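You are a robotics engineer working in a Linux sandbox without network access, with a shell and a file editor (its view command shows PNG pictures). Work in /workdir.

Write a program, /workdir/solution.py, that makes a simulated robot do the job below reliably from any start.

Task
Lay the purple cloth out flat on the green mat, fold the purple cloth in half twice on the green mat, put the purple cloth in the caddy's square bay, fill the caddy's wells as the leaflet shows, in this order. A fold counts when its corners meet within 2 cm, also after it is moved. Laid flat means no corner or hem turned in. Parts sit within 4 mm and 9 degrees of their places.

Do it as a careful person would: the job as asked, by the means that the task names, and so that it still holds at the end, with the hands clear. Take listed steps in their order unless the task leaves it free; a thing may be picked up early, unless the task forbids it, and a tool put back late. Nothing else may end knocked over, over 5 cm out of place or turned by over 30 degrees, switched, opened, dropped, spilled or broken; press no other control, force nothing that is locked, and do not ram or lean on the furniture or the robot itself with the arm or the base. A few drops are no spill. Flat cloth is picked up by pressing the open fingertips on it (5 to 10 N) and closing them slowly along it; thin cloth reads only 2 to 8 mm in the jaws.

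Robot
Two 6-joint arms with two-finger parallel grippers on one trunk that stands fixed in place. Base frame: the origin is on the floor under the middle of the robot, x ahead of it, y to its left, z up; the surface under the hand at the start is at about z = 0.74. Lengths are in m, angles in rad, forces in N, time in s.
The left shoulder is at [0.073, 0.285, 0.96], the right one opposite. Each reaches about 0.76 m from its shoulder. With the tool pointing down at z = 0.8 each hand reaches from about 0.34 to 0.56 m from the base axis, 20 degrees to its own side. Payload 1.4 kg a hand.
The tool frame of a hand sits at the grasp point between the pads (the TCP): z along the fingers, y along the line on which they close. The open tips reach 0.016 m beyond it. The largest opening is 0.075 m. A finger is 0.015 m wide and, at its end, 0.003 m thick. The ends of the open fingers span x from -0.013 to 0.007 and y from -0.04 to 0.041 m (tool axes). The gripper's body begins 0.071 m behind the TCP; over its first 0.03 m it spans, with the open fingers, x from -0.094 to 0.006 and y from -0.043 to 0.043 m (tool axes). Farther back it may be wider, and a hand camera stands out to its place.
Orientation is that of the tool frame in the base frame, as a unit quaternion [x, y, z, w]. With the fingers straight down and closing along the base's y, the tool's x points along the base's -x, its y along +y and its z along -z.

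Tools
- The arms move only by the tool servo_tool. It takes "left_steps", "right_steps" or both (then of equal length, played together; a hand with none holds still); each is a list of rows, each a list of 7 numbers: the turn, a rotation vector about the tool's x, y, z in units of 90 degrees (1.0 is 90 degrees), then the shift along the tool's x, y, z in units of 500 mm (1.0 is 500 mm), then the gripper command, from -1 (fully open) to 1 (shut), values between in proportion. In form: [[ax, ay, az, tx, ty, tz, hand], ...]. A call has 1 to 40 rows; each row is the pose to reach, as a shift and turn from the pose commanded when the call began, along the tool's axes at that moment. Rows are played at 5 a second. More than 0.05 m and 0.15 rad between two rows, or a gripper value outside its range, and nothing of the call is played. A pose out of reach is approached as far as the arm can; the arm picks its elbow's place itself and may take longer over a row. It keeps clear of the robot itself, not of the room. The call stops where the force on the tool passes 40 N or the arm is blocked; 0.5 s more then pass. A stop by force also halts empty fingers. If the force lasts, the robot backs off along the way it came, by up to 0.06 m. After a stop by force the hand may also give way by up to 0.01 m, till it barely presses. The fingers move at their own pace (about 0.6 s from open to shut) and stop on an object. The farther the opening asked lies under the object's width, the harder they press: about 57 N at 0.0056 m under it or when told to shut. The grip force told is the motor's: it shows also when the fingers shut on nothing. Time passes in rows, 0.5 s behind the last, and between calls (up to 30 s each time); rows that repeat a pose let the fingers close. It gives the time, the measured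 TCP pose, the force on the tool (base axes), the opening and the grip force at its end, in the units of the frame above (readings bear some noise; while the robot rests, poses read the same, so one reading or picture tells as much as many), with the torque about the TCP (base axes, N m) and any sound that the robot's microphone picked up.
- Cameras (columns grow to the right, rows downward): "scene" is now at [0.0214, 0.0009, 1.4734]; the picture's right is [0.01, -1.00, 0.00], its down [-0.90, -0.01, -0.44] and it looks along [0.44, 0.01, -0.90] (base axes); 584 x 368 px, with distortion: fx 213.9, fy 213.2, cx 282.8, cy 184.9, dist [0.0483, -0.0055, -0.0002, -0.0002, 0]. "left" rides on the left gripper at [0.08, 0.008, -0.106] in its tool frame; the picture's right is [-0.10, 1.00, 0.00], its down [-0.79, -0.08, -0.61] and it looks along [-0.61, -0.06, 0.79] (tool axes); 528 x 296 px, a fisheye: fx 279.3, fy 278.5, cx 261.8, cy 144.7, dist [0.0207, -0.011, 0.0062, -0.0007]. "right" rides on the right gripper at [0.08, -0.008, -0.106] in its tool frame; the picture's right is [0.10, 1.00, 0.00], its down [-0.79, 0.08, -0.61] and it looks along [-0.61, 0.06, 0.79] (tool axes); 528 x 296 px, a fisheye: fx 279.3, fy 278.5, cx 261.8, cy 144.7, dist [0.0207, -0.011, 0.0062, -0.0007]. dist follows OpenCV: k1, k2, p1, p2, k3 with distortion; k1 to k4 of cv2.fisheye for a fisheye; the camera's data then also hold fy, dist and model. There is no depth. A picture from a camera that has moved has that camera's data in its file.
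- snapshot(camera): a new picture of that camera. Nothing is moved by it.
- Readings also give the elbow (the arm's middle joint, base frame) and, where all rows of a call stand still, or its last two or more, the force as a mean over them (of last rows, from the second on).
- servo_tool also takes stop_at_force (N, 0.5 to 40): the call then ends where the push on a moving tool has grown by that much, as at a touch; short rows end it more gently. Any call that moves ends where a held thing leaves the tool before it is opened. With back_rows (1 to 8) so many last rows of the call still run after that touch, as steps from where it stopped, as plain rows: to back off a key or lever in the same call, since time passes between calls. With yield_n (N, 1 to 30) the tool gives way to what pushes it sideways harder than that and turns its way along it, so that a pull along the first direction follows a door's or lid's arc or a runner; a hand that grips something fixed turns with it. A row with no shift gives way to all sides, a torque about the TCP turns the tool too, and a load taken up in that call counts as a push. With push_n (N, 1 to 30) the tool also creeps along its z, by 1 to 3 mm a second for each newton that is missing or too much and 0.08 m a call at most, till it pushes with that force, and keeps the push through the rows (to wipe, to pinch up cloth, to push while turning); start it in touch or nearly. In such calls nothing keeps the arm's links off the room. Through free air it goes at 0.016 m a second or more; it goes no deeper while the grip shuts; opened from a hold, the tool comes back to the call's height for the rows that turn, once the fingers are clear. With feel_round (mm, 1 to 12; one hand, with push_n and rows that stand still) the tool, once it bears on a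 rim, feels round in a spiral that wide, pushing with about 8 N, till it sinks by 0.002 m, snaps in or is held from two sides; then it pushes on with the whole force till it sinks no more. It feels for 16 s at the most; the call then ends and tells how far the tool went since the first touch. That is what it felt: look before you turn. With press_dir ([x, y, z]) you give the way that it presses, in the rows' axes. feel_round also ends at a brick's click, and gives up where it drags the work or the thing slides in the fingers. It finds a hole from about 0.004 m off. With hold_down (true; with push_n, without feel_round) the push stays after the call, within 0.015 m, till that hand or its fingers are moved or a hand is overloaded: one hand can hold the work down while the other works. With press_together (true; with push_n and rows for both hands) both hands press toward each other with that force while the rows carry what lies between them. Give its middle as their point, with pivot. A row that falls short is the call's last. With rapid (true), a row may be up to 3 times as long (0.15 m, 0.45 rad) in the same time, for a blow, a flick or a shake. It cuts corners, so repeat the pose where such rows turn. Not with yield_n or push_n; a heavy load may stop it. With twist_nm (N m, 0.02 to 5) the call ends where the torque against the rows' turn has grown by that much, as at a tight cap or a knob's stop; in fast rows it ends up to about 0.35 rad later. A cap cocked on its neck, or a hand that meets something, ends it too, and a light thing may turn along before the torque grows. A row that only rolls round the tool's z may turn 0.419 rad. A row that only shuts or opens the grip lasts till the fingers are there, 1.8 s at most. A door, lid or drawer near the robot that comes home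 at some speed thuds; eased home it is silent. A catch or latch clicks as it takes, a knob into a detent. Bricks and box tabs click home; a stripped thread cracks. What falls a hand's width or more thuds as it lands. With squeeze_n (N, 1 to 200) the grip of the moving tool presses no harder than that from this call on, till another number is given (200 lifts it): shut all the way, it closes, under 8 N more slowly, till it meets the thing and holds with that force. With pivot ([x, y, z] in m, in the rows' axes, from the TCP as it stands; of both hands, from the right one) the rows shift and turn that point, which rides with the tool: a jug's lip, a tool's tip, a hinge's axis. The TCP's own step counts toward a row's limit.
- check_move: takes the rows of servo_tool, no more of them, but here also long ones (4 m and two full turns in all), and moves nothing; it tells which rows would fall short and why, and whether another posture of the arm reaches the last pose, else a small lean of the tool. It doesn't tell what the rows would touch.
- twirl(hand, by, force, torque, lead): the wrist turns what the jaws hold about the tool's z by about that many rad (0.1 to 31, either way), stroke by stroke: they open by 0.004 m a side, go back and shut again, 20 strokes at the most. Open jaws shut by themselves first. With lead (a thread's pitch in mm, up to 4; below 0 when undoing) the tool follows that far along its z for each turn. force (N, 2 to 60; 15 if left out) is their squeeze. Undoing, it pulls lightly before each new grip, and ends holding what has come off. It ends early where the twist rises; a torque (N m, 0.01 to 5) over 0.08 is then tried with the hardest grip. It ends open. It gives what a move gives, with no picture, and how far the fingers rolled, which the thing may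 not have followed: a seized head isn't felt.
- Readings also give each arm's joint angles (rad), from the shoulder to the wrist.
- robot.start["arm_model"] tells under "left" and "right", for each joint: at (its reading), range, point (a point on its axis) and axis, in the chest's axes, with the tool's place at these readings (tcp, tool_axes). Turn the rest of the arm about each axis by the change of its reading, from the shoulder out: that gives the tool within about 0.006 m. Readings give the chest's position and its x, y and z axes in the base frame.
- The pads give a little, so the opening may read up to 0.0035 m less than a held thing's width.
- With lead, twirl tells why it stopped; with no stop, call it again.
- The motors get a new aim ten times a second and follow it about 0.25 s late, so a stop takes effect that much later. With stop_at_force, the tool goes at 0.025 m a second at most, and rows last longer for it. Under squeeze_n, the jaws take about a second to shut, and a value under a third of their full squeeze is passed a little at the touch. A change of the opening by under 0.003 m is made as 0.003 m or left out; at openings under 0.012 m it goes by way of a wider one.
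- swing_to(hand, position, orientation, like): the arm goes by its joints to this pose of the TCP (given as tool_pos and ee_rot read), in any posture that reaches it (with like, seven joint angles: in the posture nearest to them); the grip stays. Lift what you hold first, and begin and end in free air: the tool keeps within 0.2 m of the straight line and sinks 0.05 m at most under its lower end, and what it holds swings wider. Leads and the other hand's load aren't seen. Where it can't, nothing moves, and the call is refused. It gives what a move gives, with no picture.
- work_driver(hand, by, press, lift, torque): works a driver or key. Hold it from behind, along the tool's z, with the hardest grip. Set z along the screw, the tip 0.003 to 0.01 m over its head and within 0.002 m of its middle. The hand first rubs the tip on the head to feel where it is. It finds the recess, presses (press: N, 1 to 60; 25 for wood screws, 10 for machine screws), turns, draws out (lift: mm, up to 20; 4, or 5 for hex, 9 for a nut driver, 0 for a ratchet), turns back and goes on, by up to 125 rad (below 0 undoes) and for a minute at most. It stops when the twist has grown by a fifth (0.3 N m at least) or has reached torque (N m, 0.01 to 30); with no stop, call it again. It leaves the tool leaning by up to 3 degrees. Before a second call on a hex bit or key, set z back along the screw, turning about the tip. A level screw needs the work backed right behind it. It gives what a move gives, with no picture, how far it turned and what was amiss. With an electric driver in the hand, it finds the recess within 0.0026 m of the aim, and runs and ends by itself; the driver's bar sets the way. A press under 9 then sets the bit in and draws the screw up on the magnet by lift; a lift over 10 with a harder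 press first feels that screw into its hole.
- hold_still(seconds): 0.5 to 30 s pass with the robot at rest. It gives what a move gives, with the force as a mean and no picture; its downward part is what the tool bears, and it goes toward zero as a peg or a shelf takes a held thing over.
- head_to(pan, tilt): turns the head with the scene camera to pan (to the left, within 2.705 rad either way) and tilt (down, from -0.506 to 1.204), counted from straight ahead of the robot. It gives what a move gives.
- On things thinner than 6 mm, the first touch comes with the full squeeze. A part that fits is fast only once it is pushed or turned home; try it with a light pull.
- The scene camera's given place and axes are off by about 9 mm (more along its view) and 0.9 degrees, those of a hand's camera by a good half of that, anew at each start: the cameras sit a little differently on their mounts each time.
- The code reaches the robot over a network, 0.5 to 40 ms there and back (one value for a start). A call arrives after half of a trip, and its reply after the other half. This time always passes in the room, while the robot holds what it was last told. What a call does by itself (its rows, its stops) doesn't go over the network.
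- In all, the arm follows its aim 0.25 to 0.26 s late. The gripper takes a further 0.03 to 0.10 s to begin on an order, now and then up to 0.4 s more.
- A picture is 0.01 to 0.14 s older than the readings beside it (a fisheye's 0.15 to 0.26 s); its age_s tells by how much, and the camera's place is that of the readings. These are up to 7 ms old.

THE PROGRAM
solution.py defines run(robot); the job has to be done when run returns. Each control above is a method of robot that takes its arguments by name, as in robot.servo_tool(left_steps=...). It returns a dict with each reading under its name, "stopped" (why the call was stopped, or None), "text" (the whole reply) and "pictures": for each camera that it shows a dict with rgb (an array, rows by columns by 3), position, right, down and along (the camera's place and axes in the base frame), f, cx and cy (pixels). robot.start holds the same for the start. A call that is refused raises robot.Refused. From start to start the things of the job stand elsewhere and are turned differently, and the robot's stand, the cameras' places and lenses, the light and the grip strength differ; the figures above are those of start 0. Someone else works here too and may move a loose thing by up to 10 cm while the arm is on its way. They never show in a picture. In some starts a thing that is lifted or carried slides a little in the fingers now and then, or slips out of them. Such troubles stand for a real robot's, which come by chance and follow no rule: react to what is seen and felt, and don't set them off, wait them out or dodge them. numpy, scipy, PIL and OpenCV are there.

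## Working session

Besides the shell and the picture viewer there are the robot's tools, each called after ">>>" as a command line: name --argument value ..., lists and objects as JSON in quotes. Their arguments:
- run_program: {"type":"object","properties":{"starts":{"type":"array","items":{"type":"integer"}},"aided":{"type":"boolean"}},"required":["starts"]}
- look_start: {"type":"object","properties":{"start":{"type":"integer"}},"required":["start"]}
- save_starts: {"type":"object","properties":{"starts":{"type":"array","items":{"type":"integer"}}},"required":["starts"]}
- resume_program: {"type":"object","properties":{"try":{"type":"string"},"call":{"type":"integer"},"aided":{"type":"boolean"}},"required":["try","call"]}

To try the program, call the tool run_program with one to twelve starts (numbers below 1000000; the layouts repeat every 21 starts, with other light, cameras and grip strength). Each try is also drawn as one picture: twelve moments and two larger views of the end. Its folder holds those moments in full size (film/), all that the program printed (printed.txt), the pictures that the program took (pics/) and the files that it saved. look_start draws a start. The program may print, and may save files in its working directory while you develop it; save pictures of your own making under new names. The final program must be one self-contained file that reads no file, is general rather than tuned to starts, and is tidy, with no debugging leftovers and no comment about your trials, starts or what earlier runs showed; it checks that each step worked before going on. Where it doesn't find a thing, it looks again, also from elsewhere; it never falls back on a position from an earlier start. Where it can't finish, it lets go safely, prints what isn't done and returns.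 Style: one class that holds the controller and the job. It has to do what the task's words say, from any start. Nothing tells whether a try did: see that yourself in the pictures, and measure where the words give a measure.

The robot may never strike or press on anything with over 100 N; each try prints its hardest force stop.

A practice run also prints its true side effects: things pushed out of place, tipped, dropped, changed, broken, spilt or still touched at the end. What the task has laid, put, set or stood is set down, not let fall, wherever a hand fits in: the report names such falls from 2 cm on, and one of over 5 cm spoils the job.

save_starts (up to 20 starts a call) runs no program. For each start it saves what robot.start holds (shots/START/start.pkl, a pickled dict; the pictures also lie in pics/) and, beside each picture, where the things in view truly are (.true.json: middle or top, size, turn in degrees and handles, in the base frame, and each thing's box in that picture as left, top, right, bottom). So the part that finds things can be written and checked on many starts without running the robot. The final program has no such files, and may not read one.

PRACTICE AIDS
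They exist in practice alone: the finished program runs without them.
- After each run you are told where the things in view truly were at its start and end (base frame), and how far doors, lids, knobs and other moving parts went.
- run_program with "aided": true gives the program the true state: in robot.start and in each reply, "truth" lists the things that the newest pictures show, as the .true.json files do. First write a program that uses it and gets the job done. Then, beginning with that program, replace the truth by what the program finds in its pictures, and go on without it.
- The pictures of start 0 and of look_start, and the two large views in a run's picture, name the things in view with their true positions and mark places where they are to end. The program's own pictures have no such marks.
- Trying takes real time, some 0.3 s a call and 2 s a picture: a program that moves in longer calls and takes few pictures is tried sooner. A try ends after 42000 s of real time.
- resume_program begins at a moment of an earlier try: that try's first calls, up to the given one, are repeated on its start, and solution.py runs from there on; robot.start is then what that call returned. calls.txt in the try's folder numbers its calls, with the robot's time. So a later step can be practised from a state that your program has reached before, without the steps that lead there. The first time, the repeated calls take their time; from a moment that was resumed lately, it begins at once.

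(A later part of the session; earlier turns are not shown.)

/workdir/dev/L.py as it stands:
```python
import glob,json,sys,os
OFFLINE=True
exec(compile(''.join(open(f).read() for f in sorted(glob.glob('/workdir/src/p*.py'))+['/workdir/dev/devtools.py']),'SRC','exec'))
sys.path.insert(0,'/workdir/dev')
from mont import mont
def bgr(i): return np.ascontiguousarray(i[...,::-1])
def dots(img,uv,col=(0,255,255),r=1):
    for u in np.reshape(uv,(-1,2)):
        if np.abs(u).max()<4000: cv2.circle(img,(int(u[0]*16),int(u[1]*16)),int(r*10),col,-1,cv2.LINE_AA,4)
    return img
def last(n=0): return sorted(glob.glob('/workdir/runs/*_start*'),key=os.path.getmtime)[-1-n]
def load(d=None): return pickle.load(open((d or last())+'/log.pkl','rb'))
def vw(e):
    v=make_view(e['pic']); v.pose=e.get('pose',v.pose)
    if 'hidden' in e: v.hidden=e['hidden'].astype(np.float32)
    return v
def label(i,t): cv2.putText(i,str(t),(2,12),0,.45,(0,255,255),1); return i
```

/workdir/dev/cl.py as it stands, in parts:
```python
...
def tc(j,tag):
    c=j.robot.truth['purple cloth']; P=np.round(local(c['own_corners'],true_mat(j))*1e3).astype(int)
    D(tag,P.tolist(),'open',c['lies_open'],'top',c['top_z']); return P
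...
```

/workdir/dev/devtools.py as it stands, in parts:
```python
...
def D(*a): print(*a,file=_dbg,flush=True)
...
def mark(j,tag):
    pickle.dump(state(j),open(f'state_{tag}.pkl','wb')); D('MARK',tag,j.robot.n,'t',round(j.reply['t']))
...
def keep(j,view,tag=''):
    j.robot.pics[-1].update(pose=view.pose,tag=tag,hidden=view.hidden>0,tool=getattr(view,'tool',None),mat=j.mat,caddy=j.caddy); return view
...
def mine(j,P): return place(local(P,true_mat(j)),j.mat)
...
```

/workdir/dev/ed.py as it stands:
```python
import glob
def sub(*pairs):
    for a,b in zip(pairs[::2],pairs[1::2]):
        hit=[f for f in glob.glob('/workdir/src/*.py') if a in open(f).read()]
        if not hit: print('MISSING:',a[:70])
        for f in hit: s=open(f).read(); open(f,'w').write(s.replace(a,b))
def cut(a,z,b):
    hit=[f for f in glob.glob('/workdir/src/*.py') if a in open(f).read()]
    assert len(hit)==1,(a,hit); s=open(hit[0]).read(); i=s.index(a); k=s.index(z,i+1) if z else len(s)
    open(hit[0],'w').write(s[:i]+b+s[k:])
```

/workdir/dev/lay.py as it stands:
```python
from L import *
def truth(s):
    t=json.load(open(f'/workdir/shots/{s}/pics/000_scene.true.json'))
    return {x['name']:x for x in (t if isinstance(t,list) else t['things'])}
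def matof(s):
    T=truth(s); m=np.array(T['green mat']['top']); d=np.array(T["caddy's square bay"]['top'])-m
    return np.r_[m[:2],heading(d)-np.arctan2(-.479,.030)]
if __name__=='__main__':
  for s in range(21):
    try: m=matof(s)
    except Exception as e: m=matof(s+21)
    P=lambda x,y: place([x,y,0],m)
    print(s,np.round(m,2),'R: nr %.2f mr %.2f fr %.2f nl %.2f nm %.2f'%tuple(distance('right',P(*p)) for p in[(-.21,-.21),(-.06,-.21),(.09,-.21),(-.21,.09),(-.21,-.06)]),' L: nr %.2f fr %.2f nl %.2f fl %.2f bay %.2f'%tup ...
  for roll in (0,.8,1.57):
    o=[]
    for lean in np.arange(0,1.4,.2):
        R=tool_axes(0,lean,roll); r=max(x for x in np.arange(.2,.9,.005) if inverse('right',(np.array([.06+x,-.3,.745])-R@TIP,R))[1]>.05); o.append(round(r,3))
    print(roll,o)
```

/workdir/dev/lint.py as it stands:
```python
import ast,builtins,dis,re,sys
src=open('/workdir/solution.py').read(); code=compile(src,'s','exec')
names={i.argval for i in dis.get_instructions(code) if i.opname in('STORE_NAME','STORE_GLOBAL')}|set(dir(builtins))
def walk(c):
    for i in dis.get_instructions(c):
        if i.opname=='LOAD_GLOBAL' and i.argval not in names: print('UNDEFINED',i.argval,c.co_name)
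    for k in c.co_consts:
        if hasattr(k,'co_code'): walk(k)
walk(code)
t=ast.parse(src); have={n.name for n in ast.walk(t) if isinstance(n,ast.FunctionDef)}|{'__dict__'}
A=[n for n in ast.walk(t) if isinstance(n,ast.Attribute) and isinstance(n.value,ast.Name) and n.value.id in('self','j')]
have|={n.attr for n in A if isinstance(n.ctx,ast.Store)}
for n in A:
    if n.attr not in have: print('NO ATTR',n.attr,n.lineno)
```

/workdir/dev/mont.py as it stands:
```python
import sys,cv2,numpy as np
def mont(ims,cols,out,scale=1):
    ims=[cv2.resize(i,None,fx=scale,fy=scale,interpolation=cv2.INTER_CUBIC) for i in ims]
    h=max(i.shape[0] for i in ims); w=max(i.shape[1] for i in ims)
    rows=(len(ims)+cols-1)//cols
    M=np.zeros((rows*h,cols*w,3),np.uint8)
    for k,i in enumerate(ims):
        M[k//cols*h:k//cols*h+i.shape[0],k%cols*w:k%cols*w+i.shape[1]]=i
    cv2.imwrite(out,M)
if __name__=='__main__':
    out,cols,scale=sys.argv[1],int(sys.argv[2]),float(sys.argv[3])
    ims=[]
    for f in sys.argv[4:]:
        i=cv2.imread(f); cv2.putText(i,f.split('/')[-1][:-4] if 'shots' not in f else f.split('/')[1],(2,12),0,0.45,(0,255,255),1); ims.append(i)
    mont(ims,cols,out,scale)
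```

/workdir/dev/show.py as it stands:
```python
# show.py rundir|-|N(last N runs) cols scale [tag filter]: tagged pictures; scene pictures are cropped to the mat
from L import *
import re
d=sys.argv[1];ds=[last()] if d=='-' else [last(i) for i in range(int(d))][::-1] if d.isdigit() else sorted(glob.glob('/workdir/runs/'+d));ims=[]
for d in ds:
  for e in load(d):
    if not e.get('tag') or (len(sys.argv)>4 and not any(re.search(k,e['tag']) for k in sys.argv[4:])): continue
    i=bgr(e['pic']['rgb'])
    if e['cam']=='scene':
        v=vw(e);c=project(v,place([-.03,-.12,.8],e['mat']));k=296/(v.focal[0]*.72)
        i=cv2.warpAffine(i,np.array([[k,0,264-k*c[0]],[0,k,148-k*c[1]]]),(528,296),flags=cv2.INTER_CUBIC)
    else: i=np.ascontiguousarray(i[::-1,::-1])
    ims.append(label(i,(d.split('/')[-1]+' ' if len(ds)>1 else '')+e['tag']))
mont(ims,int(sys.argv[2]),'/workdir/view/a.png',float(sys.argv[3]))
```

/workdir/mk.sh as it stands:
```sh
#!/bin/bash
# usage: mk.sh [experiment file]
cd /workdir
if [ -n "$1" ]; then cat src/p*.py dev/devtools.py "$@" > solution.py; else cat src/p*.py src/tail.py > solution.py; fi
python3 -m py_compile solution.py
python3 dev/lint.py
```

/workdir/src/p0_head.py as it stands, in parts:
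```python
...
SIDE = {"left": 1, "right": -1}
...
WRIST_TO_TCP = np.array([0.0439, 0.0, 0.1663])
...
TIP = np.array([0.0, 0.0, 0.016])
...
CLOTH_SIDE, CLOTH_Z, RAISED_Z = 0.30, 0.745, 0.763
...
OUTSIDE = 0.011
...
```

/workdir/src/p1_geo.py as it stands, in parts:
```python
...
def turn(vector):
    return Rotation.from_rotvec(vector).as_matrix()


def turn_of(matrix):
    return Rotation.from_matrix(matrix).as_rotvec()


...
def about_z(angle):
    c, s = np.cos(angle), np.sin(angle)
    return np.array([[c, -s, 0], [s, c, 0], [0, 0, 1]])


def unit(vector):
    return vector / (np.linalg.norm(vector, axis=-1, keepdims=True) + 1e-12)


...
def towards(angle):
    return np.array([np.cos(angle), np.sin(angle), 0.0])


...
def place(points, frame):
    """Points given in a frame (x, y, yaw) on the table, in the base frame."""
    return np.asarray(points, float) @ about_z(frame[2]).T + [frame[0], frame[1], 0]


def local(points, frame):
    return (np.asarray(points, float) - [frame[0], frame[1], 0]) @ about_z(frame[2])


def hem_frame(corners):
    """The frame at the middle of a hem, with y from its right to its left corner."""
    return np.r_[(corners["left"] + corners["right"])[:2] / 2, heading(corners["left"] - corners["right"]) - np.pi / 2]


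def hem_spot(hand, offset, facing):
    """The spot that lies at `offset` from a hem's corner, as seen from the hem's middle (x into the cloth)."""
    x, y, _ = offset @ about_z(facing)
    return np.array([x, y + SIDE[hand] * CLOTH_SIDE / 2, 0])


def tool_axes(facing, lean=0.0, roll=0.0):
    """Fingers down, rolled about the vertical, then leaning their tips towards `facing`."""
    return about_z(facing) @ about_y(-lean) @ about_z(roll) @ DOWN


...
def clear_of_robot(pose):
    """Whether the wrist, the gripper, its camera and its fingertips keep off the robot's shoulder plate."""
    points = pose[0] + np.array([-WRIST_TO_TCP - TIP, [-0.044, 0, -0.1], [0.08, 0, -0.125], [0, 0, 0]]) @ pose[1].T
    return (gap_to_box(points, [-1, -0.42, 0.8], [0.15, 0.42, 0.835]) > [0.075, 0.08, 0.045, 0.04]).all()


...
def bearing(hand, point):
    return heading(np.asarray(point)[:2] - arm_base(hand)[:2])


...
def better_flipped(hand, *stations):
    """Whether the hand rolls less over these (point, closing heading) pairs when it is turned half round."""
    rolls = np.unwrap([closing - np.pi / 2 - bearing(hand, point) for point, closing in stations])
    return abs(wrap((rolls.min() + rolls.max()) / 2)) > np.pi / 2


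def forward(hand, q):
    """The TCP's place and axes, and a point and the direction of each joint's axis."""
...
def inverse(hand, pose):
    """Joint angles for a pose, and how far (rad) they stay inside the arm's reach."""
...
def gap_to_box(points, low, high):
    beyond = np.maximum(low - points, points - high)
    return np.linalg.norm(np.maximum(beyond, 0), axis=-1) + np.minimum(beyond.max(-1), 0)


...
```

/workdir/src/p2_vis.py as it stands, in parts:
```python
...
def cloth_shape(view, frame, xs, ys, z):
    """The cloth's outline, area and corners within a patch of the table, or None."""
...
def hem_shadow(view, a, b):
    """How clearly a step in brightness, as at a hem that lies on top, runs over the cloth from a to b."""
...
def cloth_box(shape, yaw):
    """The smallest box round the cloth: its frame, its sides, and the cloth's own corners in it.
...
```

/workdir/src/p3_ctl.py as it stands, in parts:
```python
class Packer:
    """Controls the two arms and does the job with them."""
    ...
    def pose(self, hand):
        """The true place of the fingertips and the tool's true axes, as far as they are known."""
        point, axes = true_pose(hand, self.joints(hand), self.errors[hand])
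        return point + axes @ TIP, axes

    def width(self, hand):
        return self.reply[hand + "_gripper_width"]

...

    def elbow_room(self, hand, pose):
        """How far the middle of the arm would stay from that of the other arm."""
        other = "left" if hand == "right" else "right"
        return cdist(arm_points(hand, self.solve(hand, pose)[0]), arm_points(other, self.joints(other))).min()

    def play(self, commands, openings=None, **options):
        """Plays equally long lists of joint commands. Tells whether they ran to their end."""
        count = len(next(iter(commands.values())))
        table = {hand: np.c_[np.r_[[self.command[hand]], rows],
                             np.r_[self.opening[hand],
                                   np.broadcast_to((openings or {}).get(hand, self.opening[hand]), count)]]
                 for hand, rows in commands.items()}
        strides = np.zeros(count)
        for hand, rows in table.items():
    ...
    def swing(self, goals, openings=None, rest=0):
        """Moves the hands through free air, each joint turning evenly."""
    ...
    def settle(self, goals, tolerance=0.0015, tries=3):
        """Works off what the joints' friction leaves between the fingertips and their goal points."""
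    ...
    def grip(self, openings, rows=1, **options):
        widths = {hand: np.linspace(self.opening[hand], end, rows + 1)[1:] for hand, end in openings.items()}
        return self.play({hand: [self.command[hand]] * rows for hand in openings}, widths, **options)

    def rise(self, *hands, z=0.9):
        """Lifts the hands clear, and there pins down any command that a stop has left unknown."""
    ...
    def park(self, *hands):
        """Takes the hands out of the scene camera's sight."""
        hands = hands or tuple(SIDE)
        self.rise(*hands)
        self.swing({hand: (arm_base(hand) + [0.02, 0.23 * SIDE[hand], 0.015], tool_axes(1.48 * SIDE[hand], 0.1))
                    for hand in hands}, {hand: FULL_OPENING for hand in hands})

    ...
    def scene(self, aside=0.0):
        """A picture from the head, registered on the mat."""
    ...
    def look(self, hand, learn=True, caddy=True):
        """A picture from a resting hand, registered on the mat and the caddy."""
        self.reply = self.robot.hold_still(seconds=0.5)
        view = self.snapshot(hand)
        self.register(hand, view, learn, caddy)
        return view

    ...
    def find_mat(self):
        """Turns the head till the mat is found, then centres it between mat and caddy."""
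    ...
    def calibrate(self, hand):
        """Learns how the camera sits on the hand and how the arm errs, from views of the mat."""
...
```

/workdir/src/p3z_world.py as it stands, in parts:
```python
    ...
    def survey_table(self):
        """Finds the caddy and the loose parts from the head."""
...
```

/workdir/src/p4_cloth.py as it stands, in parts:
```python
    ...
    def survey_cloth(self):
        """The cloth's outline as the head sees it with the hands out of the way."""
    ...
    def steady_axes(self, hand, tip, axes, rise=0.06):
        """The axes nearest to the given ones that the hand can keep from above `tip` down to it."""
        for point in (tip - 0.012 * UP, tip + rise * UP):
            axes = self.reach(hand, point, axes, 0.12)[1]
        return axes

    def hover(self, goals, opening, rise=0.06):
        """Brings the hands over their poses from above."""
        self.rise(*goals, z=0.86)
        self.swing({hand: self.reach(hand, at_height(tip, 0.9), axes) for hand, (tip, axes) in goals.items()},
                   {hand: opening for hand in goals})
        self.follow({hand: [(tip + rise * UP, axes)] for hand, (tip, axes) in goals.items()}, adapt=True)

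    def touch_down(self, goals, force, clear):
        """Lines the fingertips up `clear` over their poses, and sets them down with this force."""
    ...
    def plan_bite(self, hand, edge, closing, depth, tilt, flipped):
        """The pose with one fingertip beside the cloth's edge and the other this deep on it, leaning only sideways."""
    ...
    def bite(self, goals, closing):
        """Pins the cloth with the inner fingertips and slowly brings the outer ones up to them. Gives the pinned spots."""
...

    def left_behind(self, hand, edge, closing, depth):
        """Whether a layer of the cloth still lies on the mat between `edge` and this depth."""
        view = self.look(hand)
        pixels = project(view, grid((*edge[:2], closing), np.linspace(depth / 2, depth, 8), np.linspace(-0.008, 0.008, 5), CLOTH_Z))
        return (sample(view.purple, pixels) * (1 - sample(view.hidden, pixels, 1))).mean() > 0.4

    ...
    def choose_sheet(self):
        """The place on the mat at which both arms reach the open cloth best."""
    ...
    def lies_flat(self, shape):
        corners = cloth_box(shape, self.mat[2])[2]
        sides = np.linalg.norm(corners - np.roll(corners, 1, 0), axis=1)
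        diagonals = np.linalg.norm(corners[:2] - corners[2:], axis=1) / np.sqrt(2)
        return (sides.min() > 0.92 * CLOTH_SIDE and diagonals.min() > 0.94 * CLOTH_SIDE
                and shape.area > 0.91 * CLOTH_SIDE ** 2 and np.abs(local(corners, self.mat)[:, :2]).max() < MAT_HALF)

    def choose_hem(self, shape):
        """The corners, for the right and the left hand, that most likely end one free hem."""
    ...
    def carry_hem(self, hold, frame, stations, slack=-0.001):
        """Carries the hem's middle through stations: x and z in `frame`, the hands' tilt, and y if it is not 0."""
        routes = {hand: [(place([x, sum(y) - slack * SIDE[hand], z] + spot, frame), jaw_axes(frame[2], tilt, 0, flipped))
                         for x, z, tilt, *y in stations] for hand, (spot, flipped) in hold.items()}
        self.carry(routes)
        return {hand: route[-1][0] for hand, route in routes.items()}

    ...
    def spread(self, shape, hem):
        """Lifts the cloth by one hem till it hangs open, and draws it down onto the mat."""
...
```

```bash
cd /workdir/dev; python3 - <<'EOF'
from ed import *
sub("(gap_to_box(points, [-1, -0.42, 0.8], [0.15, 0.42, 0.835]) > [0.075, 0.08, 0.045, 0.04]).all()",
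    "(gap_to_box(points, [-1, -0.5, 0.8], [0.15, 0.5, 0.835]) > [0.075, 0.07, 0.045, 0.04, 0.034, 0.034]).all()",
    "np.array([-WRIST_TO_TCP - TIP, [-0.044, 0, -0.1], [0.08, 0, -0.125], [0, 0, 0]]) @ pose[1].T",
    "np.array([-WRIST_TO_TCP - TIP, [-0.05, 0, -0.1], [0.08, 0, -0.125], [0, 0, 0],\n                                 [0, 0.043, -0.08], [0, -0.043, -0.08]]) @ pose[1].T")
cut("    def elbow_room","    def play","")
sub("    def left_behind(", '''    def slide(self, hand, start, shift, force=5.0):
        """Presses the shut fingertips on the cloth and draws it along."""
        axes = tool_axes(bearing(hand, start))
        for point in (start + shift, start):
            axes = self.steady_axes(hand, point, axes)
        self.hover({hand: (start, axes)}, 0.0, 0.04)
        self.touch_down({hand: (start, axes)}, force, 0.018)
        point, read_axes, _ = forward(hand, self.command[hand])
        lag = 0.006 * unit(shift)
        self.play({hand: [inverse(hand, (point + share * (shift + lag), read_axes))[0] for share in np.linspace(0, 1, 9)[1:]]})
        self.rise(hand, z=0.83)

    def left_behind(''')
EOF
cat > e32.py <<'EOF'
def experiment(j):
    j.park(); j.find_mat()
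    for h in SIDE: j.calibrate(h); j.park(h)
    j.survey_table(); j.sheet=j.choose_sheet()
    s=j.survey_cloth(); j.spread(s,j.choose_hem(s))
    s=j.survey_cloth(); keep(j,s.view,'Xlaid'); tc(j,'laid %d'%j.lies_flat(s)); mark(j,'laid')
    sheet,_,seen=cloth_box(s,j.mat[2])
    if seen[1][0]<.225:
        j.slide('left',place([.11,-.02,.743],sheet),(.24-seen[1][0])*towards(.1)); s=j.survey_cloth(); keep(j,s.view,'Xslid'); tc(j,'slid')
    def T():
        j.scene(); P=mine(j,j.robot.truth['purple cloth']['own_corners']); return {'right':P[0],'left':P[1]}
    for depth,lat in [(.019,.013),(.019,.028),(.015,.013),(.023,.028),(.019,.04),(.019,.013),(.019,.028),(.015,.028),(.032,.028),(.023,.04)]:
        c=T(); hem=hem_frame(c); y=hem[2]; fl={h:better_flipped(h,(c[h],y)) for h in SIDE}
        B=lambda:{h:j.plan_bite(h,place([0,-lat*sd,0],(*c[h][:2],y)),y,depth,0,fl[h]) for h,sd in SIDE.items()}
        j.hover(B(),depth+OUTSIDE)
        for h in SIDE: j.look(h)
        pin=j.bite(B(),y); hold={h:(hem_spot(h,pin[h]-c[h],y),fl[h]) for h in SIDE}; lean={h:j.pose(h)[1][2,0] for h in SIDE}
        try: j.carry_hem(hold,hem,[(0.02,.8,.3),(.1,.87,.3)]); j.settle(j.carry_hem(hold,hem,[(0.04,0.835,0.4),(0.008,0.79,0.4),(-.003,0.756,0.4)]),.002,2)
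        except Trouble as e: D(e)
        tip={h:j.pose(h)[0] for h in SIDE}; w={h:j.width(h) for h in SIDE}
        j.grip({h:.025 for h in SIDE},2); j.rise(*SIDE,z=.86); e=T()
        f=lambda v:'%d %d'%tuple(np.round(v@about_z(y)*1e3)[:2])
        D('d%d l%d'%(depth*1e3,lat*1e3),*['| %s pin %s w%.1f land %s'%(h[0],f(pin[h]-c[h]),w[h]*1e3,f(tip[h]-e[h])) for h in SIDE])
    D('lean',np.round(list(lean.values()),2),fl)
EOF
cd ..; ./mk.sh dev/cl.py dev/e32.py
```

```text
(no output)
```

>>> run_program --starts '[9,3,8,12]' --aided true

```text
start 9: the program ran to its end; ended at 83 s after 56 calls; force stops 0; side effects: none; picture: runs/046_start9/film.png
truly, at the start (base frame, m): purple cloth middle [0.444, 0.077, 0.749], its own corners [[0.552, 0.077, 0.762], [0.27, 0.02, 0.766], [0.322, 0.042, 0.748], [0.568, 0.195, 0.743]], 43% lying open; green mat top [0.335, 0.351, 0.741], turned -58.0 degrees; caddy's square bay top [0.612, -0.041, 0.745], turned -58.0 degrees; wax tin middle [0.456, -0.142, 0.76], turned 160.0 degrees; chrome paste tin middle [0.543, -0.28, 0.76], turned -63.0 degrees; alloy polish bottle middle [0.486, -0.214, 0.782], turned 154.0 degrees; touch-up paint bottle middle [0.546, -0.206, 0.77], turned -146.0 degrees; visor spray bottle middle [0.487, -0.337, 0.785], turned -43.0 degrees; saddle soap bottle middle [0.374, -0.101, 0.78], turned -163.0 degrees; spoke brush middle [0.415, -0.217, 0.777], turned 168.0 degrees
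truly, at the end (base frame, m): purple cloth middle [0.444, 0.077, 0.749], its own corners [[0.552, 0.077, 0.762], [0.27, 0.02, 0.766], [0.322, 0.042, 0.748], [0.568, 0.195, 0.743]], 43% lying open; wax tin middle [0.456, -0.142, 0.76], turned 160.0 degrees; visor spray bottle middle [0.487, -0.337, 0.785], turned -43.0 degrees; saddle soap bottle middle [0.374, -0.101, 0.78], turned -163.0 degrees

start 3: the program ran to its end; ended at 374 s after 310 calls; force stops 0; side effects: none; picture: runs/046_start3/film.png
truly, at the start (base frame, m): purple cloth middle [0.547, 0.027, 0.749], its own corners [[0.631, -0.041, 0.762], [0.375, 0.091, 0.766], [0.43, 0.075, 0.748], [0.718, 0.041, 0.743]], 43% lying open; green mat top [0.633, 0.309, 0.741], turned -97.0 degrees; caddy's square bay top [0.605, -0.17, 0.745], turned -97.0 degrees; wax tin middle [0.457, -0.186, 0.76], turned -97.0 degrees; chrome paste tin middle [0.376, -0.358, 0.76], turned -109.0 degrees; alloy polish bottle middle [0.419, -0.284, 0.782], turned -168.0 degrees; touch-up paint bottle middle [0.451, -0.083, 0.77], turned -45.0 degrees; visor spray bottle middle [0.367, -0.117, 0.785], turned 2.0 degrees; saddle soap bottle middle [0.354, -0.186, 0.78], turned 33.0 degrees; spoke brush middle [0.329, -0.271, 0.777], turned 82.0 degrees; caddy middle [0.598, -0.231, 0.755], turned -97.0 degrees
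truly, at the end (base frame, m): purple cloth middle [0.574, 0.26, 0.745], its own corners [[0.41, 0.119, 0.744], [0.437, 0.411, 0.746], [0.736, 0.393, 0.744], [0.689, 0.099, 0.744]], 96% lying open; green mat top [0.633, 0.309, 0.741], turned -97.0 degrees; orange t-shirt middle [0.537, 0.711, 0.778], its own corners (two of the hem, then the upper outer ends) [[0.464, 0.72, 0.741], [0.536, 0.725, 0.741], [0.579, 0.61, 0.741], [0.497, 0.8, 0.741]], the middle of its top edge [0.614, 0.691, 0.747], 19% lying open

start 8: the program ran to its end; ended at 83 s after 58 calls; force stops 0; side effects: pk alloy polish bottle is still touched; picture: runs/046_start8/film.png
truly, at the start (base frame, m): purple cloth middle [0.429, 0.107, 0.749], its own corners [[0.517, 0.046, 0.762], [0.253, 0.159, 0.766], [0.308, 0.148, 0.748], [0.598, 0.133, 0.743]], 43% lying open; green mat top [0.495, 0.394, 0.741], turned -93.0 degrees; caddy's square bay top [0.5, -0.085, 0.745], turned -93.0 degrees; wax tin middle [0.306, -0.125, 0.76], turned 164.0 degrees; chrome paste tin middle [0.352, -0.001, 0.76], turned 111.0 degrees; alloy polish bottle middle [0.244, -0.031, 0.782], turned 36.0 degrees; touch-up paint bottle middle [0.243, -0.194, 0.77], turned -21.0 degrees; visor spray bottle middle [0.348, -0.193, 0.785], turned 21.0 degrees; saddle soap bottle middle [0.261, -0.256, 0.78], turned -136.0 degrees; spoke brush middle [0.338, -0.313, 0.777], turned -81.0 degrees; caddy middle [0.496, -0.146, 0.755], turned -93.0 degrees
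truly, at the end (base frame, m): purple cloth middle [0.429, 0.107, 0.749], its own corners [[0.517, 0.046, 0.762], [0.253, 0.159, 0.766], [0.308, 0.148, 0.748], [0.598, 0.133, 0.743]], 43% lying open; caddy's square bay top [0.5, -0.085, 0.745], turned -93.0 degrees; wax tin middle [0.306, -0.125, 0.76], turned 164.0 degrees; chrome paste tin middle [0.361, -0.011, 0.76], turned 115.0 degrees; touch-up paint bottle middle [0.243, -0.194, 0.77], turned -21.0 degrees; visor spray bottle middle [0.348, -0.193, 0.785], turned 21.0 degrees; saddle soap bottle middle [0.261, -0.256, 0.78], turned -136.0 degrees; spoke brush middle [0.338, -0.313, 0.777], turned -81.0 degrees; caddy middle [0.496, -0.146, 0.755], turned -93.0 degrees

start 12: the program ran to its end; ended at 80 s after 56 calls; force stops 0; side effects: none; picture: runs/046_start12/film.png
truly, at the start (base frame, m): purple cloth middle [0.425, -0.22, 0.749], its own corners [[0.515, -0.279, 0.762], [0.247, -0.174, 0.766], [0.303, -0.184, 0.748], [0.593, -0.188, 0.743]], 43% lying open; green mat top [0.481, 0.069, 0.741], turned -91.0 degrees; caddy's square bay top [0.502, -0.41, 0.745], turned -91.0 degrees; wax tin middle [0.354, -0.432, 0.76], turned -89.0 degrees; chrome paste tin middle [0.328, -0.62, 0.76], turned 100.0 degrees; alloy polish bottle middle [0.352, -0.337, 0.782], turned -26.0 degrees; touch-up paint bottle middle [0.353, -0.501, 0.77], turned -58.0 degrees; visor spray bottle middle [0.258, -0.597, 0.785], turned 107.0 degrees; saddle soap bottle middle [0.259, -0.447, 0.78], turned 88.0 degrees; spoke brush middle [0.245, -0.385, 0.777], turned -16.0 degrees; caddy middle [0.501, -0.471, 0.755], turned -91.0 degrees
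truly, at the end (base frame, m): purple cloth middle [0.425, -0.22, 0.749], its own corners [[0.515, -0.279, 0.762], [0.247, -0.174, 0.766], [0.303, -0.184, 0.748], [0.593, -0.188, 0.743]], 43% lying open; green mat top [0.481, 0.069, 0.741], turned -91.0 degrees; caddy's square bay top [0.502, -0.41, 0.745], turned -91.0 degrees; wax tin middle [0.354, -0.432, 0.76], turned -89.0 degrees; chrome paste tin middle [0.328, -0.62, 0.76], turned 100.0 degrees; alloy polish bottle middle [0.352, -0.337, 0.782], turned -26.0 degrees; touch-up paint bottle middle [0.353, -0.501, 0.77], turned -58.0 degrees; visor spray bottle middle [0.258, -0.597, 0.785], turned 107.0 degrees; saddle soap bottle middle [0.259, -0.447, 0.78], turned 88.0 degrees; spoke brush middle [0.245, -0.385, 0.777], turned -16.0 degrees; caddy middle [0.501, -0.471, 0.755], turned -91.0 degrees
```

```bash
cd /workdir; for d in runs/046*; do echo $d; cat $d/dbg.txt | cut -c1-220; done
```

```text
runs/046_start12
  ! 49 servo_tool None [('left hand out of reach, approached as far as the arm can', "row 1 (row 1: the arm would meet the robot's body; short by 0.01 m and 0.0 rad)")]
  ! 50 servo_tool None [('left hand out of reach, approached as far as the arm can', "row 1 (row 1: the arm would meet the robot's body; short by 0.034 m and 0.017 rad)")]
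  ! 51 servo_tool None [('left hand out of reach, approached as far as the arm can', "row 1 (row 1: the arm would meet the robot's body; short by 0.022 m and 0.017 rad)")]
EXC Trouble('the left hand missed its corner of the cloth') ['experiment:1444', 'spread:1278', 'take_corner:1253']
MARK end 52 t 77
runs/046_start3
laid 1 [[-193, -196, 746], [-204, 91, 746], [93, 98, 744], [105, -202, 744]] open 0.98 top 0.75
MARK laid 75 t 129
d19 l13 | l pin 19 -13 w2.2 land 13 -2 | r pin 19 13 w2.2 land 20 16
d19 l28 | l pin 20 -28 w2.2 land 14 -23 | r pin 18 27 w3.6 land 11 33
d15 l13 | l pin 14 -13 w2.2 land 11 -9 | r pin 13 14 w2.9 land -3 18
d23 l28 | l pin 23 -27 w2.2 land 15 -26 | r pin 24 28 w5.0 land 37 22
d19 l40 | l pin 17 -39 w1.8 land 13 -39 | r pin 20 41 w1.4 land 28 28
d19 l13 | l pin 18 -13 w2.2 land 11 -14 | r pin 18 11 w2.9 land 17 9
d19 l28 | l pin 20 -28 w2.9 land 15 -28 | r pin 20 29 w6.8 land 18 25
  ! 255 servo_tool stopped in row 4 (right hand): the held thing left the tool; the commanded pose is now the measured one []
the cloth slipped out of the fingers
d15 l28 | l pin 14 -28 w2.2 land 23 -28 | r pin 14 28 w0.0 land 24 23
d32 l28 | l pin 31 -28 w2.5 land 25 -23 | r pin 31 27 w3.6 land 21 33
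d23 l40 | l pin 22 -40 w3.6 land 17 -37 | r pin 23 40 w2.5 land 19 43
lean [ 0.02 -0.51] {'left': np.True_, 'right': np.True_}
MARK end 306 t 371
runs/046_start8
EXC Trouble('the left hand missed its corner of the cloth') ['experiment:1444', 'spread:1278', 'take_corner:1253']
MARK end 54 t 80
runs/046_start9
  ! 49 servo_tool None [('left hand out of reach, approached as far as the arm can', "row 2 (row 2: the arm would meet the robot's body; short by 0.011 m and 0.0 rad)")]
  ! 50 servo_tool None [('left hand out of reach, approached as far as the arm can', "row 1 (row 1: the arm would meet the robot's body; short by 0.021 m and 0.0 rad)")]
  ! 51 servo_tool None [('left hand out of reach, approached as far as the arm can', "row 1 (row 1: the arm would meet the robot's body; short by 0.017 m and 0.017 rad)")]
EXC Trouble('the left hand missed its corner of the cloth') ['experiment:1444', 'spread:1278', 'take_corner:1253']
MARK end 52 t 81
```

```bash
cd /workdir/dev; python3 -c "
from lay import *
for s in ('046_start12','046_start9','046_start8','044_start8','044_start19'):
  for e in load('/workdir/runs/'+s):
    if 'take_corner l' in e.get('tag',''): r=e['reply']; print(s,e['n'],r['left_tool_pos'],r['left_joint angles'],Rotation.from_quat(r['left_ee_rot']).as_matrix().T.round(2).tolist())
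"; python3 show.py '046_start[189]*' 3 .8 inspect take_corner; python3 mont.py ../view/b.png 3 .8 ../runs/046_start8/film/{09,10}*.png ../runs/046_start12/film/10*.png
```

```text
046_start12 47 [0.254, -0.1589, 0.8243] [1.091, 0.6, 0.0, 1.826, 0.072, 1.536, 0.897] [[-0.93, 0.1, -0.35], [0.27, 0.83, -0.49], [0.25, -0.55, -0.8]]
046_start9 47 [0.2658, 0.0238, 0.8235] [1.042, 0.356, 0.0, 2.059, 0.667, 1.543, -1.759] [[0.94, 0.33, -0.02], [0.33, -0.94, 0.06], [0.01, -0.07, -1.0]]
046_start8 46 [0.3128, 0.0304, 0.8134] [0.915, 0.469, 0.0, 1.932, 0.71, 1.531, -1.834] [[0.92, 0.38, -0.03], [0.38, -0.92, 0.04], [-0.01, -0.05, -1.0]]
044_start8 46 [0.2637, 0.1617, 0.8191] [0.518, 0.286, 0.0, 2.189, 0.691, 1.534, 0.305] [[-0.98, 0.21, 0.04], [0.21, 0.98, -0.03], [-0.04, -0.02, -1.0]]
044_start19 46 [0.3076, 0.013, 0.8223] [0.742, 0.63, 0.0, 1.642, 0.894, 1.543, 1.119] [[-0.93, -0.37, 0.03], [-0.37, 0.93, 0.01], [-0.04, -0.0, -1.0]]
```

View /workdir/view/a.png

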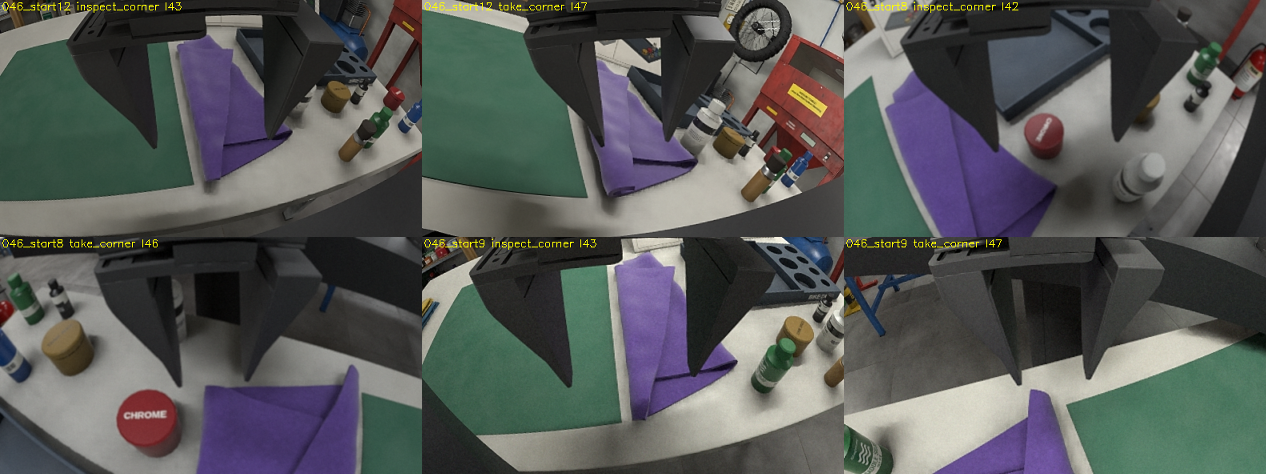

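```bash
cd /workdir/dev; cat > e31.py <<'EOF'
import re
def experiment(j):
    j.park(); h='left'; out=[]; rng=np.random.default_rng(1)
    def chk(poses):
        p,R=forward(h,j.command[h])[:2]
        rows=[np.r_[turn_of(R.T@A)/(np.pi/2),R.T@(t-A@TIP-p)/.5,-0.2].tolist() for t,A in poses]
        return j.robot.check_move(left_steps=rows)
    for y in (-.1,0.05,.2,.35,.5):
        j.swing({h:(np.array([.36,y,.93]),tool_axes(bearing(h,[.36,y]),.2))},{h:.045}); n=0
        while n<45:
            yy=y+rng.uniform(-.08,.08); z=rng.uniform(.74,.8); xs=np.arange(.34,.105,-.006)
            A=turn(rng.uniform(0,.9)*towards(rng.uniform(0,6.3)))@tool_axes(bearing(h,[.25,yy]),0,rng.uniform(-1.9,1.9))
            xs=[x for x in xs if inverse(h,(np.array([x,yy,z])-A@TIP,A))[1]>.05]
            if len(xs)<25: continue
            t=chk([(np.array([x,yy,z]),A) for x in xs])['text']; n+=1
            m=re.search(r'row (\d+): ([^;]*)',t); out.append((xs,yy,z,A,m and int(m.group(1)),m and m.group(2)))
    pickle.dump(out,open('body.pkl','wb'))
EOF
cd ..; ./mk.sh dev/cl.py dev/e31.py; cd dev; cat > t10.py <<'EOF'
from L import *
j=Packer.__new__(Packer)
for d in sorted(glob.glob('/workdir/runs/04[346]_*')):
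    e=[e for e in load(d) if e['cam']=='scene' and 'pose' in e and e['n']<42][-1]; j.mat=e['mat']; v=vw(e)
    s=cloth_shape(v,j.mat,np.arange(-0.36,0.36,0.002),np.arange(-0.72,0.4,0.002),CLOTH_Z)
    f=lambda c:tuple((local(c.point,j.mat)[:2]*1e3).round().astype(int).tolist())+(round(float(c.share),2),)
    o=[]
    for pair in combinations(s.corners,2):
        r,l=sorted(pair,key=lambda c:c.point@towards(j.mat[2]+2)); n=np.linalg.norm(r.point-l.point)
        if abs(n/.3-.96)<.1: o.append((f(r),f(l),round(float(n),3),round(float(hem_shadow(v,r.point,l.point)),2)))
    print(d[-11:],o)
EOF
python3 t10.py
```

```text
/043_start0 [((46, -350, 0.41), (-220, -238, 0.32), 0.289, 0.49), ((124, -316, 0.36), (-170, -374, 0.38), 0.3, 0.13), ((110, -258, 0.4), (-170, -374, 0.38), 0.303, 0.06)]
043_start11 [((54, -350, 0.38), (-216, -238, 0.34), 0.292, 0.44), ((86, -242, 0.39), (-216, -238, 0.34), 0.302, 0.06), ((122, -320, 0.38), (-160, -378, 0.36), 0.288, 0.06), ((-160, -378, 0.36), (86, -242, 0.39), 0.281, 0.05), ((120, -270, 0.41), (-160, -378, 0.36), 0.3, 0.06)]
043_start13 [((32, -344, 0.32), (-238, -232, 0.35), 0.292, 0.52), ((96, -254, 0.36), (-186, -372, 0.33), 0.306, 0.04), ((108, -300, 0.38), (-186, -372, 0.33), 0.303, 0.06), ((-186, -372, 0.33), (62, -232, 0.4), 0.285, 0.04), ((62, -232, 0.4), (-238, -232, 0.35), 0.3, 0.14)]
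043_start19 [((116, -262, 0.37), (-166, -378, 0.32), 0.305, 0.09), ((122, -318, 0.37), (-166, -378, 0.32), 0.294, 0.07), ((-166, -378, 0.32), (88, -244, 0.43), 0.287, 0.06), ((54, -348, 0.38), (-218, -238, 0.33), 0.293, 0.55), ((88, -244, 0.43), (-218, -238, 0.33), 0.306, 0.21)]
/043_start3 [((86, -238, 0.39), (-220, -240, 0.33), 0.306, 0.19), ((56, -340, 0.43), (-220, -240, 0.33), 0.294, 0.76), ((128, -310, 0.34), (-170, -374, 0.38), 0.305, 0.15), ((-170, -374, 0.38), (86, -238, 0.39), 0.29, 0.05), ((116, -262, 0.41), (-170, -374, 0.38), 0.307, 0.09)]
/043_start8 [((88, -240, 0.37), (-222, -238, 0.32), 0.31, 0.09), ((56, -340, 0.41), (-222, -238, 0.32), 0.296, 0.63), ((112, -256, 0.34), (-178, -366, 0.43), 0.31, 0.07), ((128, -306, 0.36), (-178, -366, 0.43), 0.312, 0.11), ((-178, -366, 0.43), (88, -240, 0.37), 0.294, 0.05)]
044_start11 [((130, -314, 0.32), (-160, -378, 0.37), 0.297, 0.05), ((54, -350, 0.38), (-216, -238, 0.33), 0.292, 0.45), ((76, -238, 0.41), (-216, -238, 0.33), 0.292, 0.09), ((110, -258, 0.41), (-160, -378, 0.37), 0.295, 0.05), ((-160, -378, 0.37), (76, -238, 0.41), 0.274, 0.03)]
044_start19 [((46, -352, 0.37), (-218, -238, 0.33), 0.288, 0.54), ((88, -244, 0.41), (-218, -238, 0.33), 0.306, 0.21), ((116, -262, 0.35), (-164, -376, 0.38), 0.302, 0.08), ((122, -318, 0.38), (-164, -376, 0.38), 0.292, 0.08), ((-164, -376, 0.38), (88, -244, 0.41), 0.284, 0.06)]
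/044_start3 [((86, -236, 0.34), (-218, -236, 0.34), 0.304, 0.17), ((-168, -374, 0.4), (86, -236, 0.34), 0.289, 0.06), ((50, -344, 0.37), (-218, -236, 0.34), 0.289, 0.74), ((128, -308, 0.37), (-168, -374, 0.4), 0.303, 0.13), ((114, -258, 0.38), (-168, -374, 0.4), 0.305, 0.09)]
/044_start8 [((86, -238, 0.38), (-218, -234, 0.31), 0.304, 0.06), ((48, -342, 0.44), (-218, -234, 0.31), 0.287, 0.59), ((130, -308, 0.32), (-170, -374, 0.4), 0.307, 0.11), ((-170, -374, 0.4), (86, -238, 0.38), 0.29, 0.05), ((112, -258, 0.39), (-170, -374, 0.4), 0.305, 0.07)]
046_start12 [((50, -350, 0.37), (-220, -238, 0.31), 0.292, 0.65), ((84, -240, 0.4), (-220, -238, 0.31), 0.304, 0.13), ((114, -258, 0.36), (-166, -378, 0.38), 0.305, 0.07), ((126, -316, 0.37), (-166, -378, 0.38), 0.299, 0.07), ((-166, -378, 0.38), (84, -240, 0.4), 0.286, 0.05)]
/046_start3 [((86, -236, 0.33), (-218, -236, 0.34), 0.304, 0.2), ((-164, -376, 0.38), (86, -236, 0.33), 0.287, 0.05), ((52, -344, 0.36), (-218, -236, 0.34), 0.291, 0.74), ((114, -258, 0.37), (-164, -376, 0.38), 0.302, 0.06), ((128, -308, 0.37), (-164, -376, 0.38), 0.3, 0.12)]
/046_start8 [((130, -310, 0.3), (-160, -376, 0.41), 0.297, 0.11), ((86, -238, 0.38), (-218, -234, 0.33), 0.304, 0.06), ((-160, -376, 0.41), (86, -238, 0.38), 0.282, 0.04), ((114, -260, 0.38), (-160, -376, 0.41), 0.298, 0.06)]
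/046_start9 [((38, -350, 0.39), (-214, -236, 0.34), 0.277, 0.39), ((86, -242, 0.42), (-214, -236, 0.34), 0.3, 0.07), ((130, -312, 0.35), (-162, -378, 0.37), 0.299, 0.07), ((110, -256, 0.4), (-162, -378, 0.37), 0.298, 0.05), ((-162, -378, 0.37), (86, -242, 0.42), 0.283, 0.06)]
```

>>> run_program --starts '[19]' --aided true

```text
start 19: the program ran to its end; ended at 24 s after 237 calls; force stops 0; side effects: none; picture: runs/047_start19/film.png
truly, at the start (base frame, m): purple cloth middle [0.477, 0.059, 0.749], its own corners [[0.584, 0.065, 0.762], [0.306, -0.009, 0.766], [0.357, 0.016, 0.748], [0.594, 0.184, 0.743]], 43% lying open; green mat top [0.352, 0.326, 0.741], turned -55.0 degrees; caddy's square bay top [0.651, -0.049, 0.745], turned -55.0 degrees; wax tin middle [0.549, -0.165, 0.76], turned -64.0 degrees; chrome paste tin middle [0.569, -0.356, 0.76], turned 127.0 degrees; alloy polish bottle middle [0.506, -0.255, 0.782], turned -2.0 degrees; touch-up paint bottle middle [0.423, -0.13, 0.77], turned 67.0 degrees; visor spray bottle middle [0.578, -0.227, 0.785], turned 84.0 degrees; saddle soap bottle middle [0.474, -0.201, 0.78], turned 53.0 degrees; spoke brush middle [0.474, -0.079, 0.777], turned 132.0 degrees
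truly, at the end (base frame, m): purple cloth middle [0.477, 0.059, 0.749], its own corners [[0.584, 0.065, 0.762], [0.306, -0.009, 0.766], [0.357, 0.016, 0.748], [0.594, 0.184, 0.743]], 43% lying open; green mat top [0.352, 0.326, 0.741], turned -55.0 degrees; chrome paste tin middle [0.569, -0.356, 0.76], turned 127.0 degrees; folded yellow t-shirt middle [0.196, 0.702, 0.771], turned -54.0 degrees; folded blue t-shirt middle [0.209, 0.702, 0.75], turned -56.0 degrees
```

```bash
cd /workdir/dev; cat > t11.py <<'EOF'
from L import *
from collections import Counter
out=pickle.load(open('/workdir/runs/047_start19/body.pkl','rb')); print(Counter(o[5] for o in out))
S=[(o[0][o[4]-1]+.003,o[1],o[2],o[3],o[4]==1) for o in out if o[5] and 'body' in o[5]]
F=[(o[0][(o[4] or 1)-2],o[1],o[2],o[3]) for o in out if not(o[5] and 'body' in o[5]) and o[4]!=1]
def gaps(p,x,y,z,A):
    sp=p[4:].reshape(-1,3); P=np.array([x,y,z])+np.c_[sp[:,0],0*sp[:,0],sp[:,1]]@A.T
    return gap_to_box(P,[-1,-p[1],p[2]],[p[0],p[1],p[3]])-sp[:,2]
p0=np.array([.15,.45,.78,.835, -.044,-.18,.075, -.044,-.08,.085, .08,-.125,.045, 0,-.01,.04])
def res(p): return np.r_[[gaps(p,*s[:4]).min() if not s[4] else max(0,gaps(p,*s[:4]).min()) for s in S],[min(0,gaps(p,*f).min()) for f in F],(p-p0)*.05]
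r=least_squares(res,p0,loss='soft_l1',f_scale=.004); print(r.x.round(3)); e=res(r.x)*1e3; print(len(S),len(F),np.sort(e[:len(S)]).round()[[0,1,2,5,10,-10,-5,-3,-2,-1]],np.sort(e[len(S):len(S)+len(F)]).round()[:4],Counter(int(gaps(r.x,*s[:4]).argmin()) for s in S))
for i in np.argsort(-e[:len(S)])[:5]: print(np.round(S[i][:3],2),S[i][3][:,2].round(2),S[i][3][:,0].round(2),e[i].round())
EOF
python3 t11.py
```

```text
Counter({"the arm would meet the robot's body": 199, None: 24, 'joint 4 at its end (1 is at the shoulder)': 2})
[ 0.146  0.416  0.802  0.844 -0.045 -0.183  0.052 -0.042 -0.084  0.078  0.082 -0.134  0.037 -0.017 -0.019  0.051]
199 24 [-14. -13. -13. -11.  -9.  10.  10.  12.  15.  16.] [-2.  0.  0.  0.] Counter({1: 105, 2: 49, 3: 42, 0: 3})
[0.22 0.34 0.78] [ 0.21 -0.04 -0.98] [-0.96 -0.2  -0.19] 16.0
[0.16 0.45 0.75] [ 0.05 -0.36 -0.93] [-0.98 -0.2   0.03] 15.0
[0.2  0.11 0.79] [-0.06 -0.06 -1.  ] [-0.59  0.81 -0.01] 12.0
[0.25 0.07 0.76] [-0.17  0.09 -0.98] [ 0.8   0.6  -0.09] 11.0
[0.19 0.16 0.75] [-0.21  0.21 -0.96] [-0.7   0.65  0.29] 10.0
```

```bash
cd /workdir/dev; cat >> t11.py <<'EOF'
rng=np.random.default_rng(0); best=None
def gaps(p,x,y,z,A):
    sp=p[4:].reshape(-1,4); Q=np.r_[sp[:,:3],sp[:,:3]*[1,-1,1]]; P=np.array([x,y,z])+Q@A.T
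    return gap_to_box(P,[-1,-p[1],p[2]],[p[0],p[1],p[3]])-np.r_[sp[:,3],sp[:,3]]
for p0 in ([.15,.42,.8,.835, -.044,.01,-.18,.055, -.044,.03,-.09,.06, .08,.005,-.13,.04, -.01,.025,-.02,.03],[.15,.42,.8,.835, -.044,.01,-.18,.055, -.07,.03,-.1,.04, -.01,.03,-.1,.04, .08,.005,-.13,.04, 0,.025,-.005,.025,-.025,.03,-.05,.04]):
    p0=np.array(p0); r=least_squares(res,p0,loss='soft_l1',f_scale=.004,max_nfev=40); print(r.x.round(3)); e=res(r.x)*1e3; print(np.sort(e[:len(S)]).round()[[0,1,2,5,10,-10,-5,-3,-2,-1]],Counter(int(gaps(r.x,*s[:4]).argmin())%((len(p0)-4)//4) for s in S))
EOF
python3 t11.py | tail -5
```

```text
[ 0.148  0.419  0.807  0.838 -0.046  0.004 -0.178  0.051 -0.042  0.    -0.084  0.076  0.081  0.004 -0.13   0.036 -0.007  0.016 -0.024  0.037]
[-14. -14. -14. -11.  -9.   9.  11.  12.  12.  18.] Counter({1: 99, 3: 49, 2: 47, 0: 4})
[ 0.151  0.428  0.795  0.852 -0.023 -0.007 -0.189  0.046 -0.072  0.024 -0.082  0.04  -0.002  0.039 -0.074  0.022  0.083  0.005 -0.137  0.027 -0.009  0.014 -0.01   0.03
 -0.011  0.026 -0.062  0.034]
[-17.  -8.  -8.  -7.  -5.   5.   6.   7.  13.  20.] Counter({2: 47, 3: 44, 1: 42, 4: 35, 5: 26, 0: 5})
```

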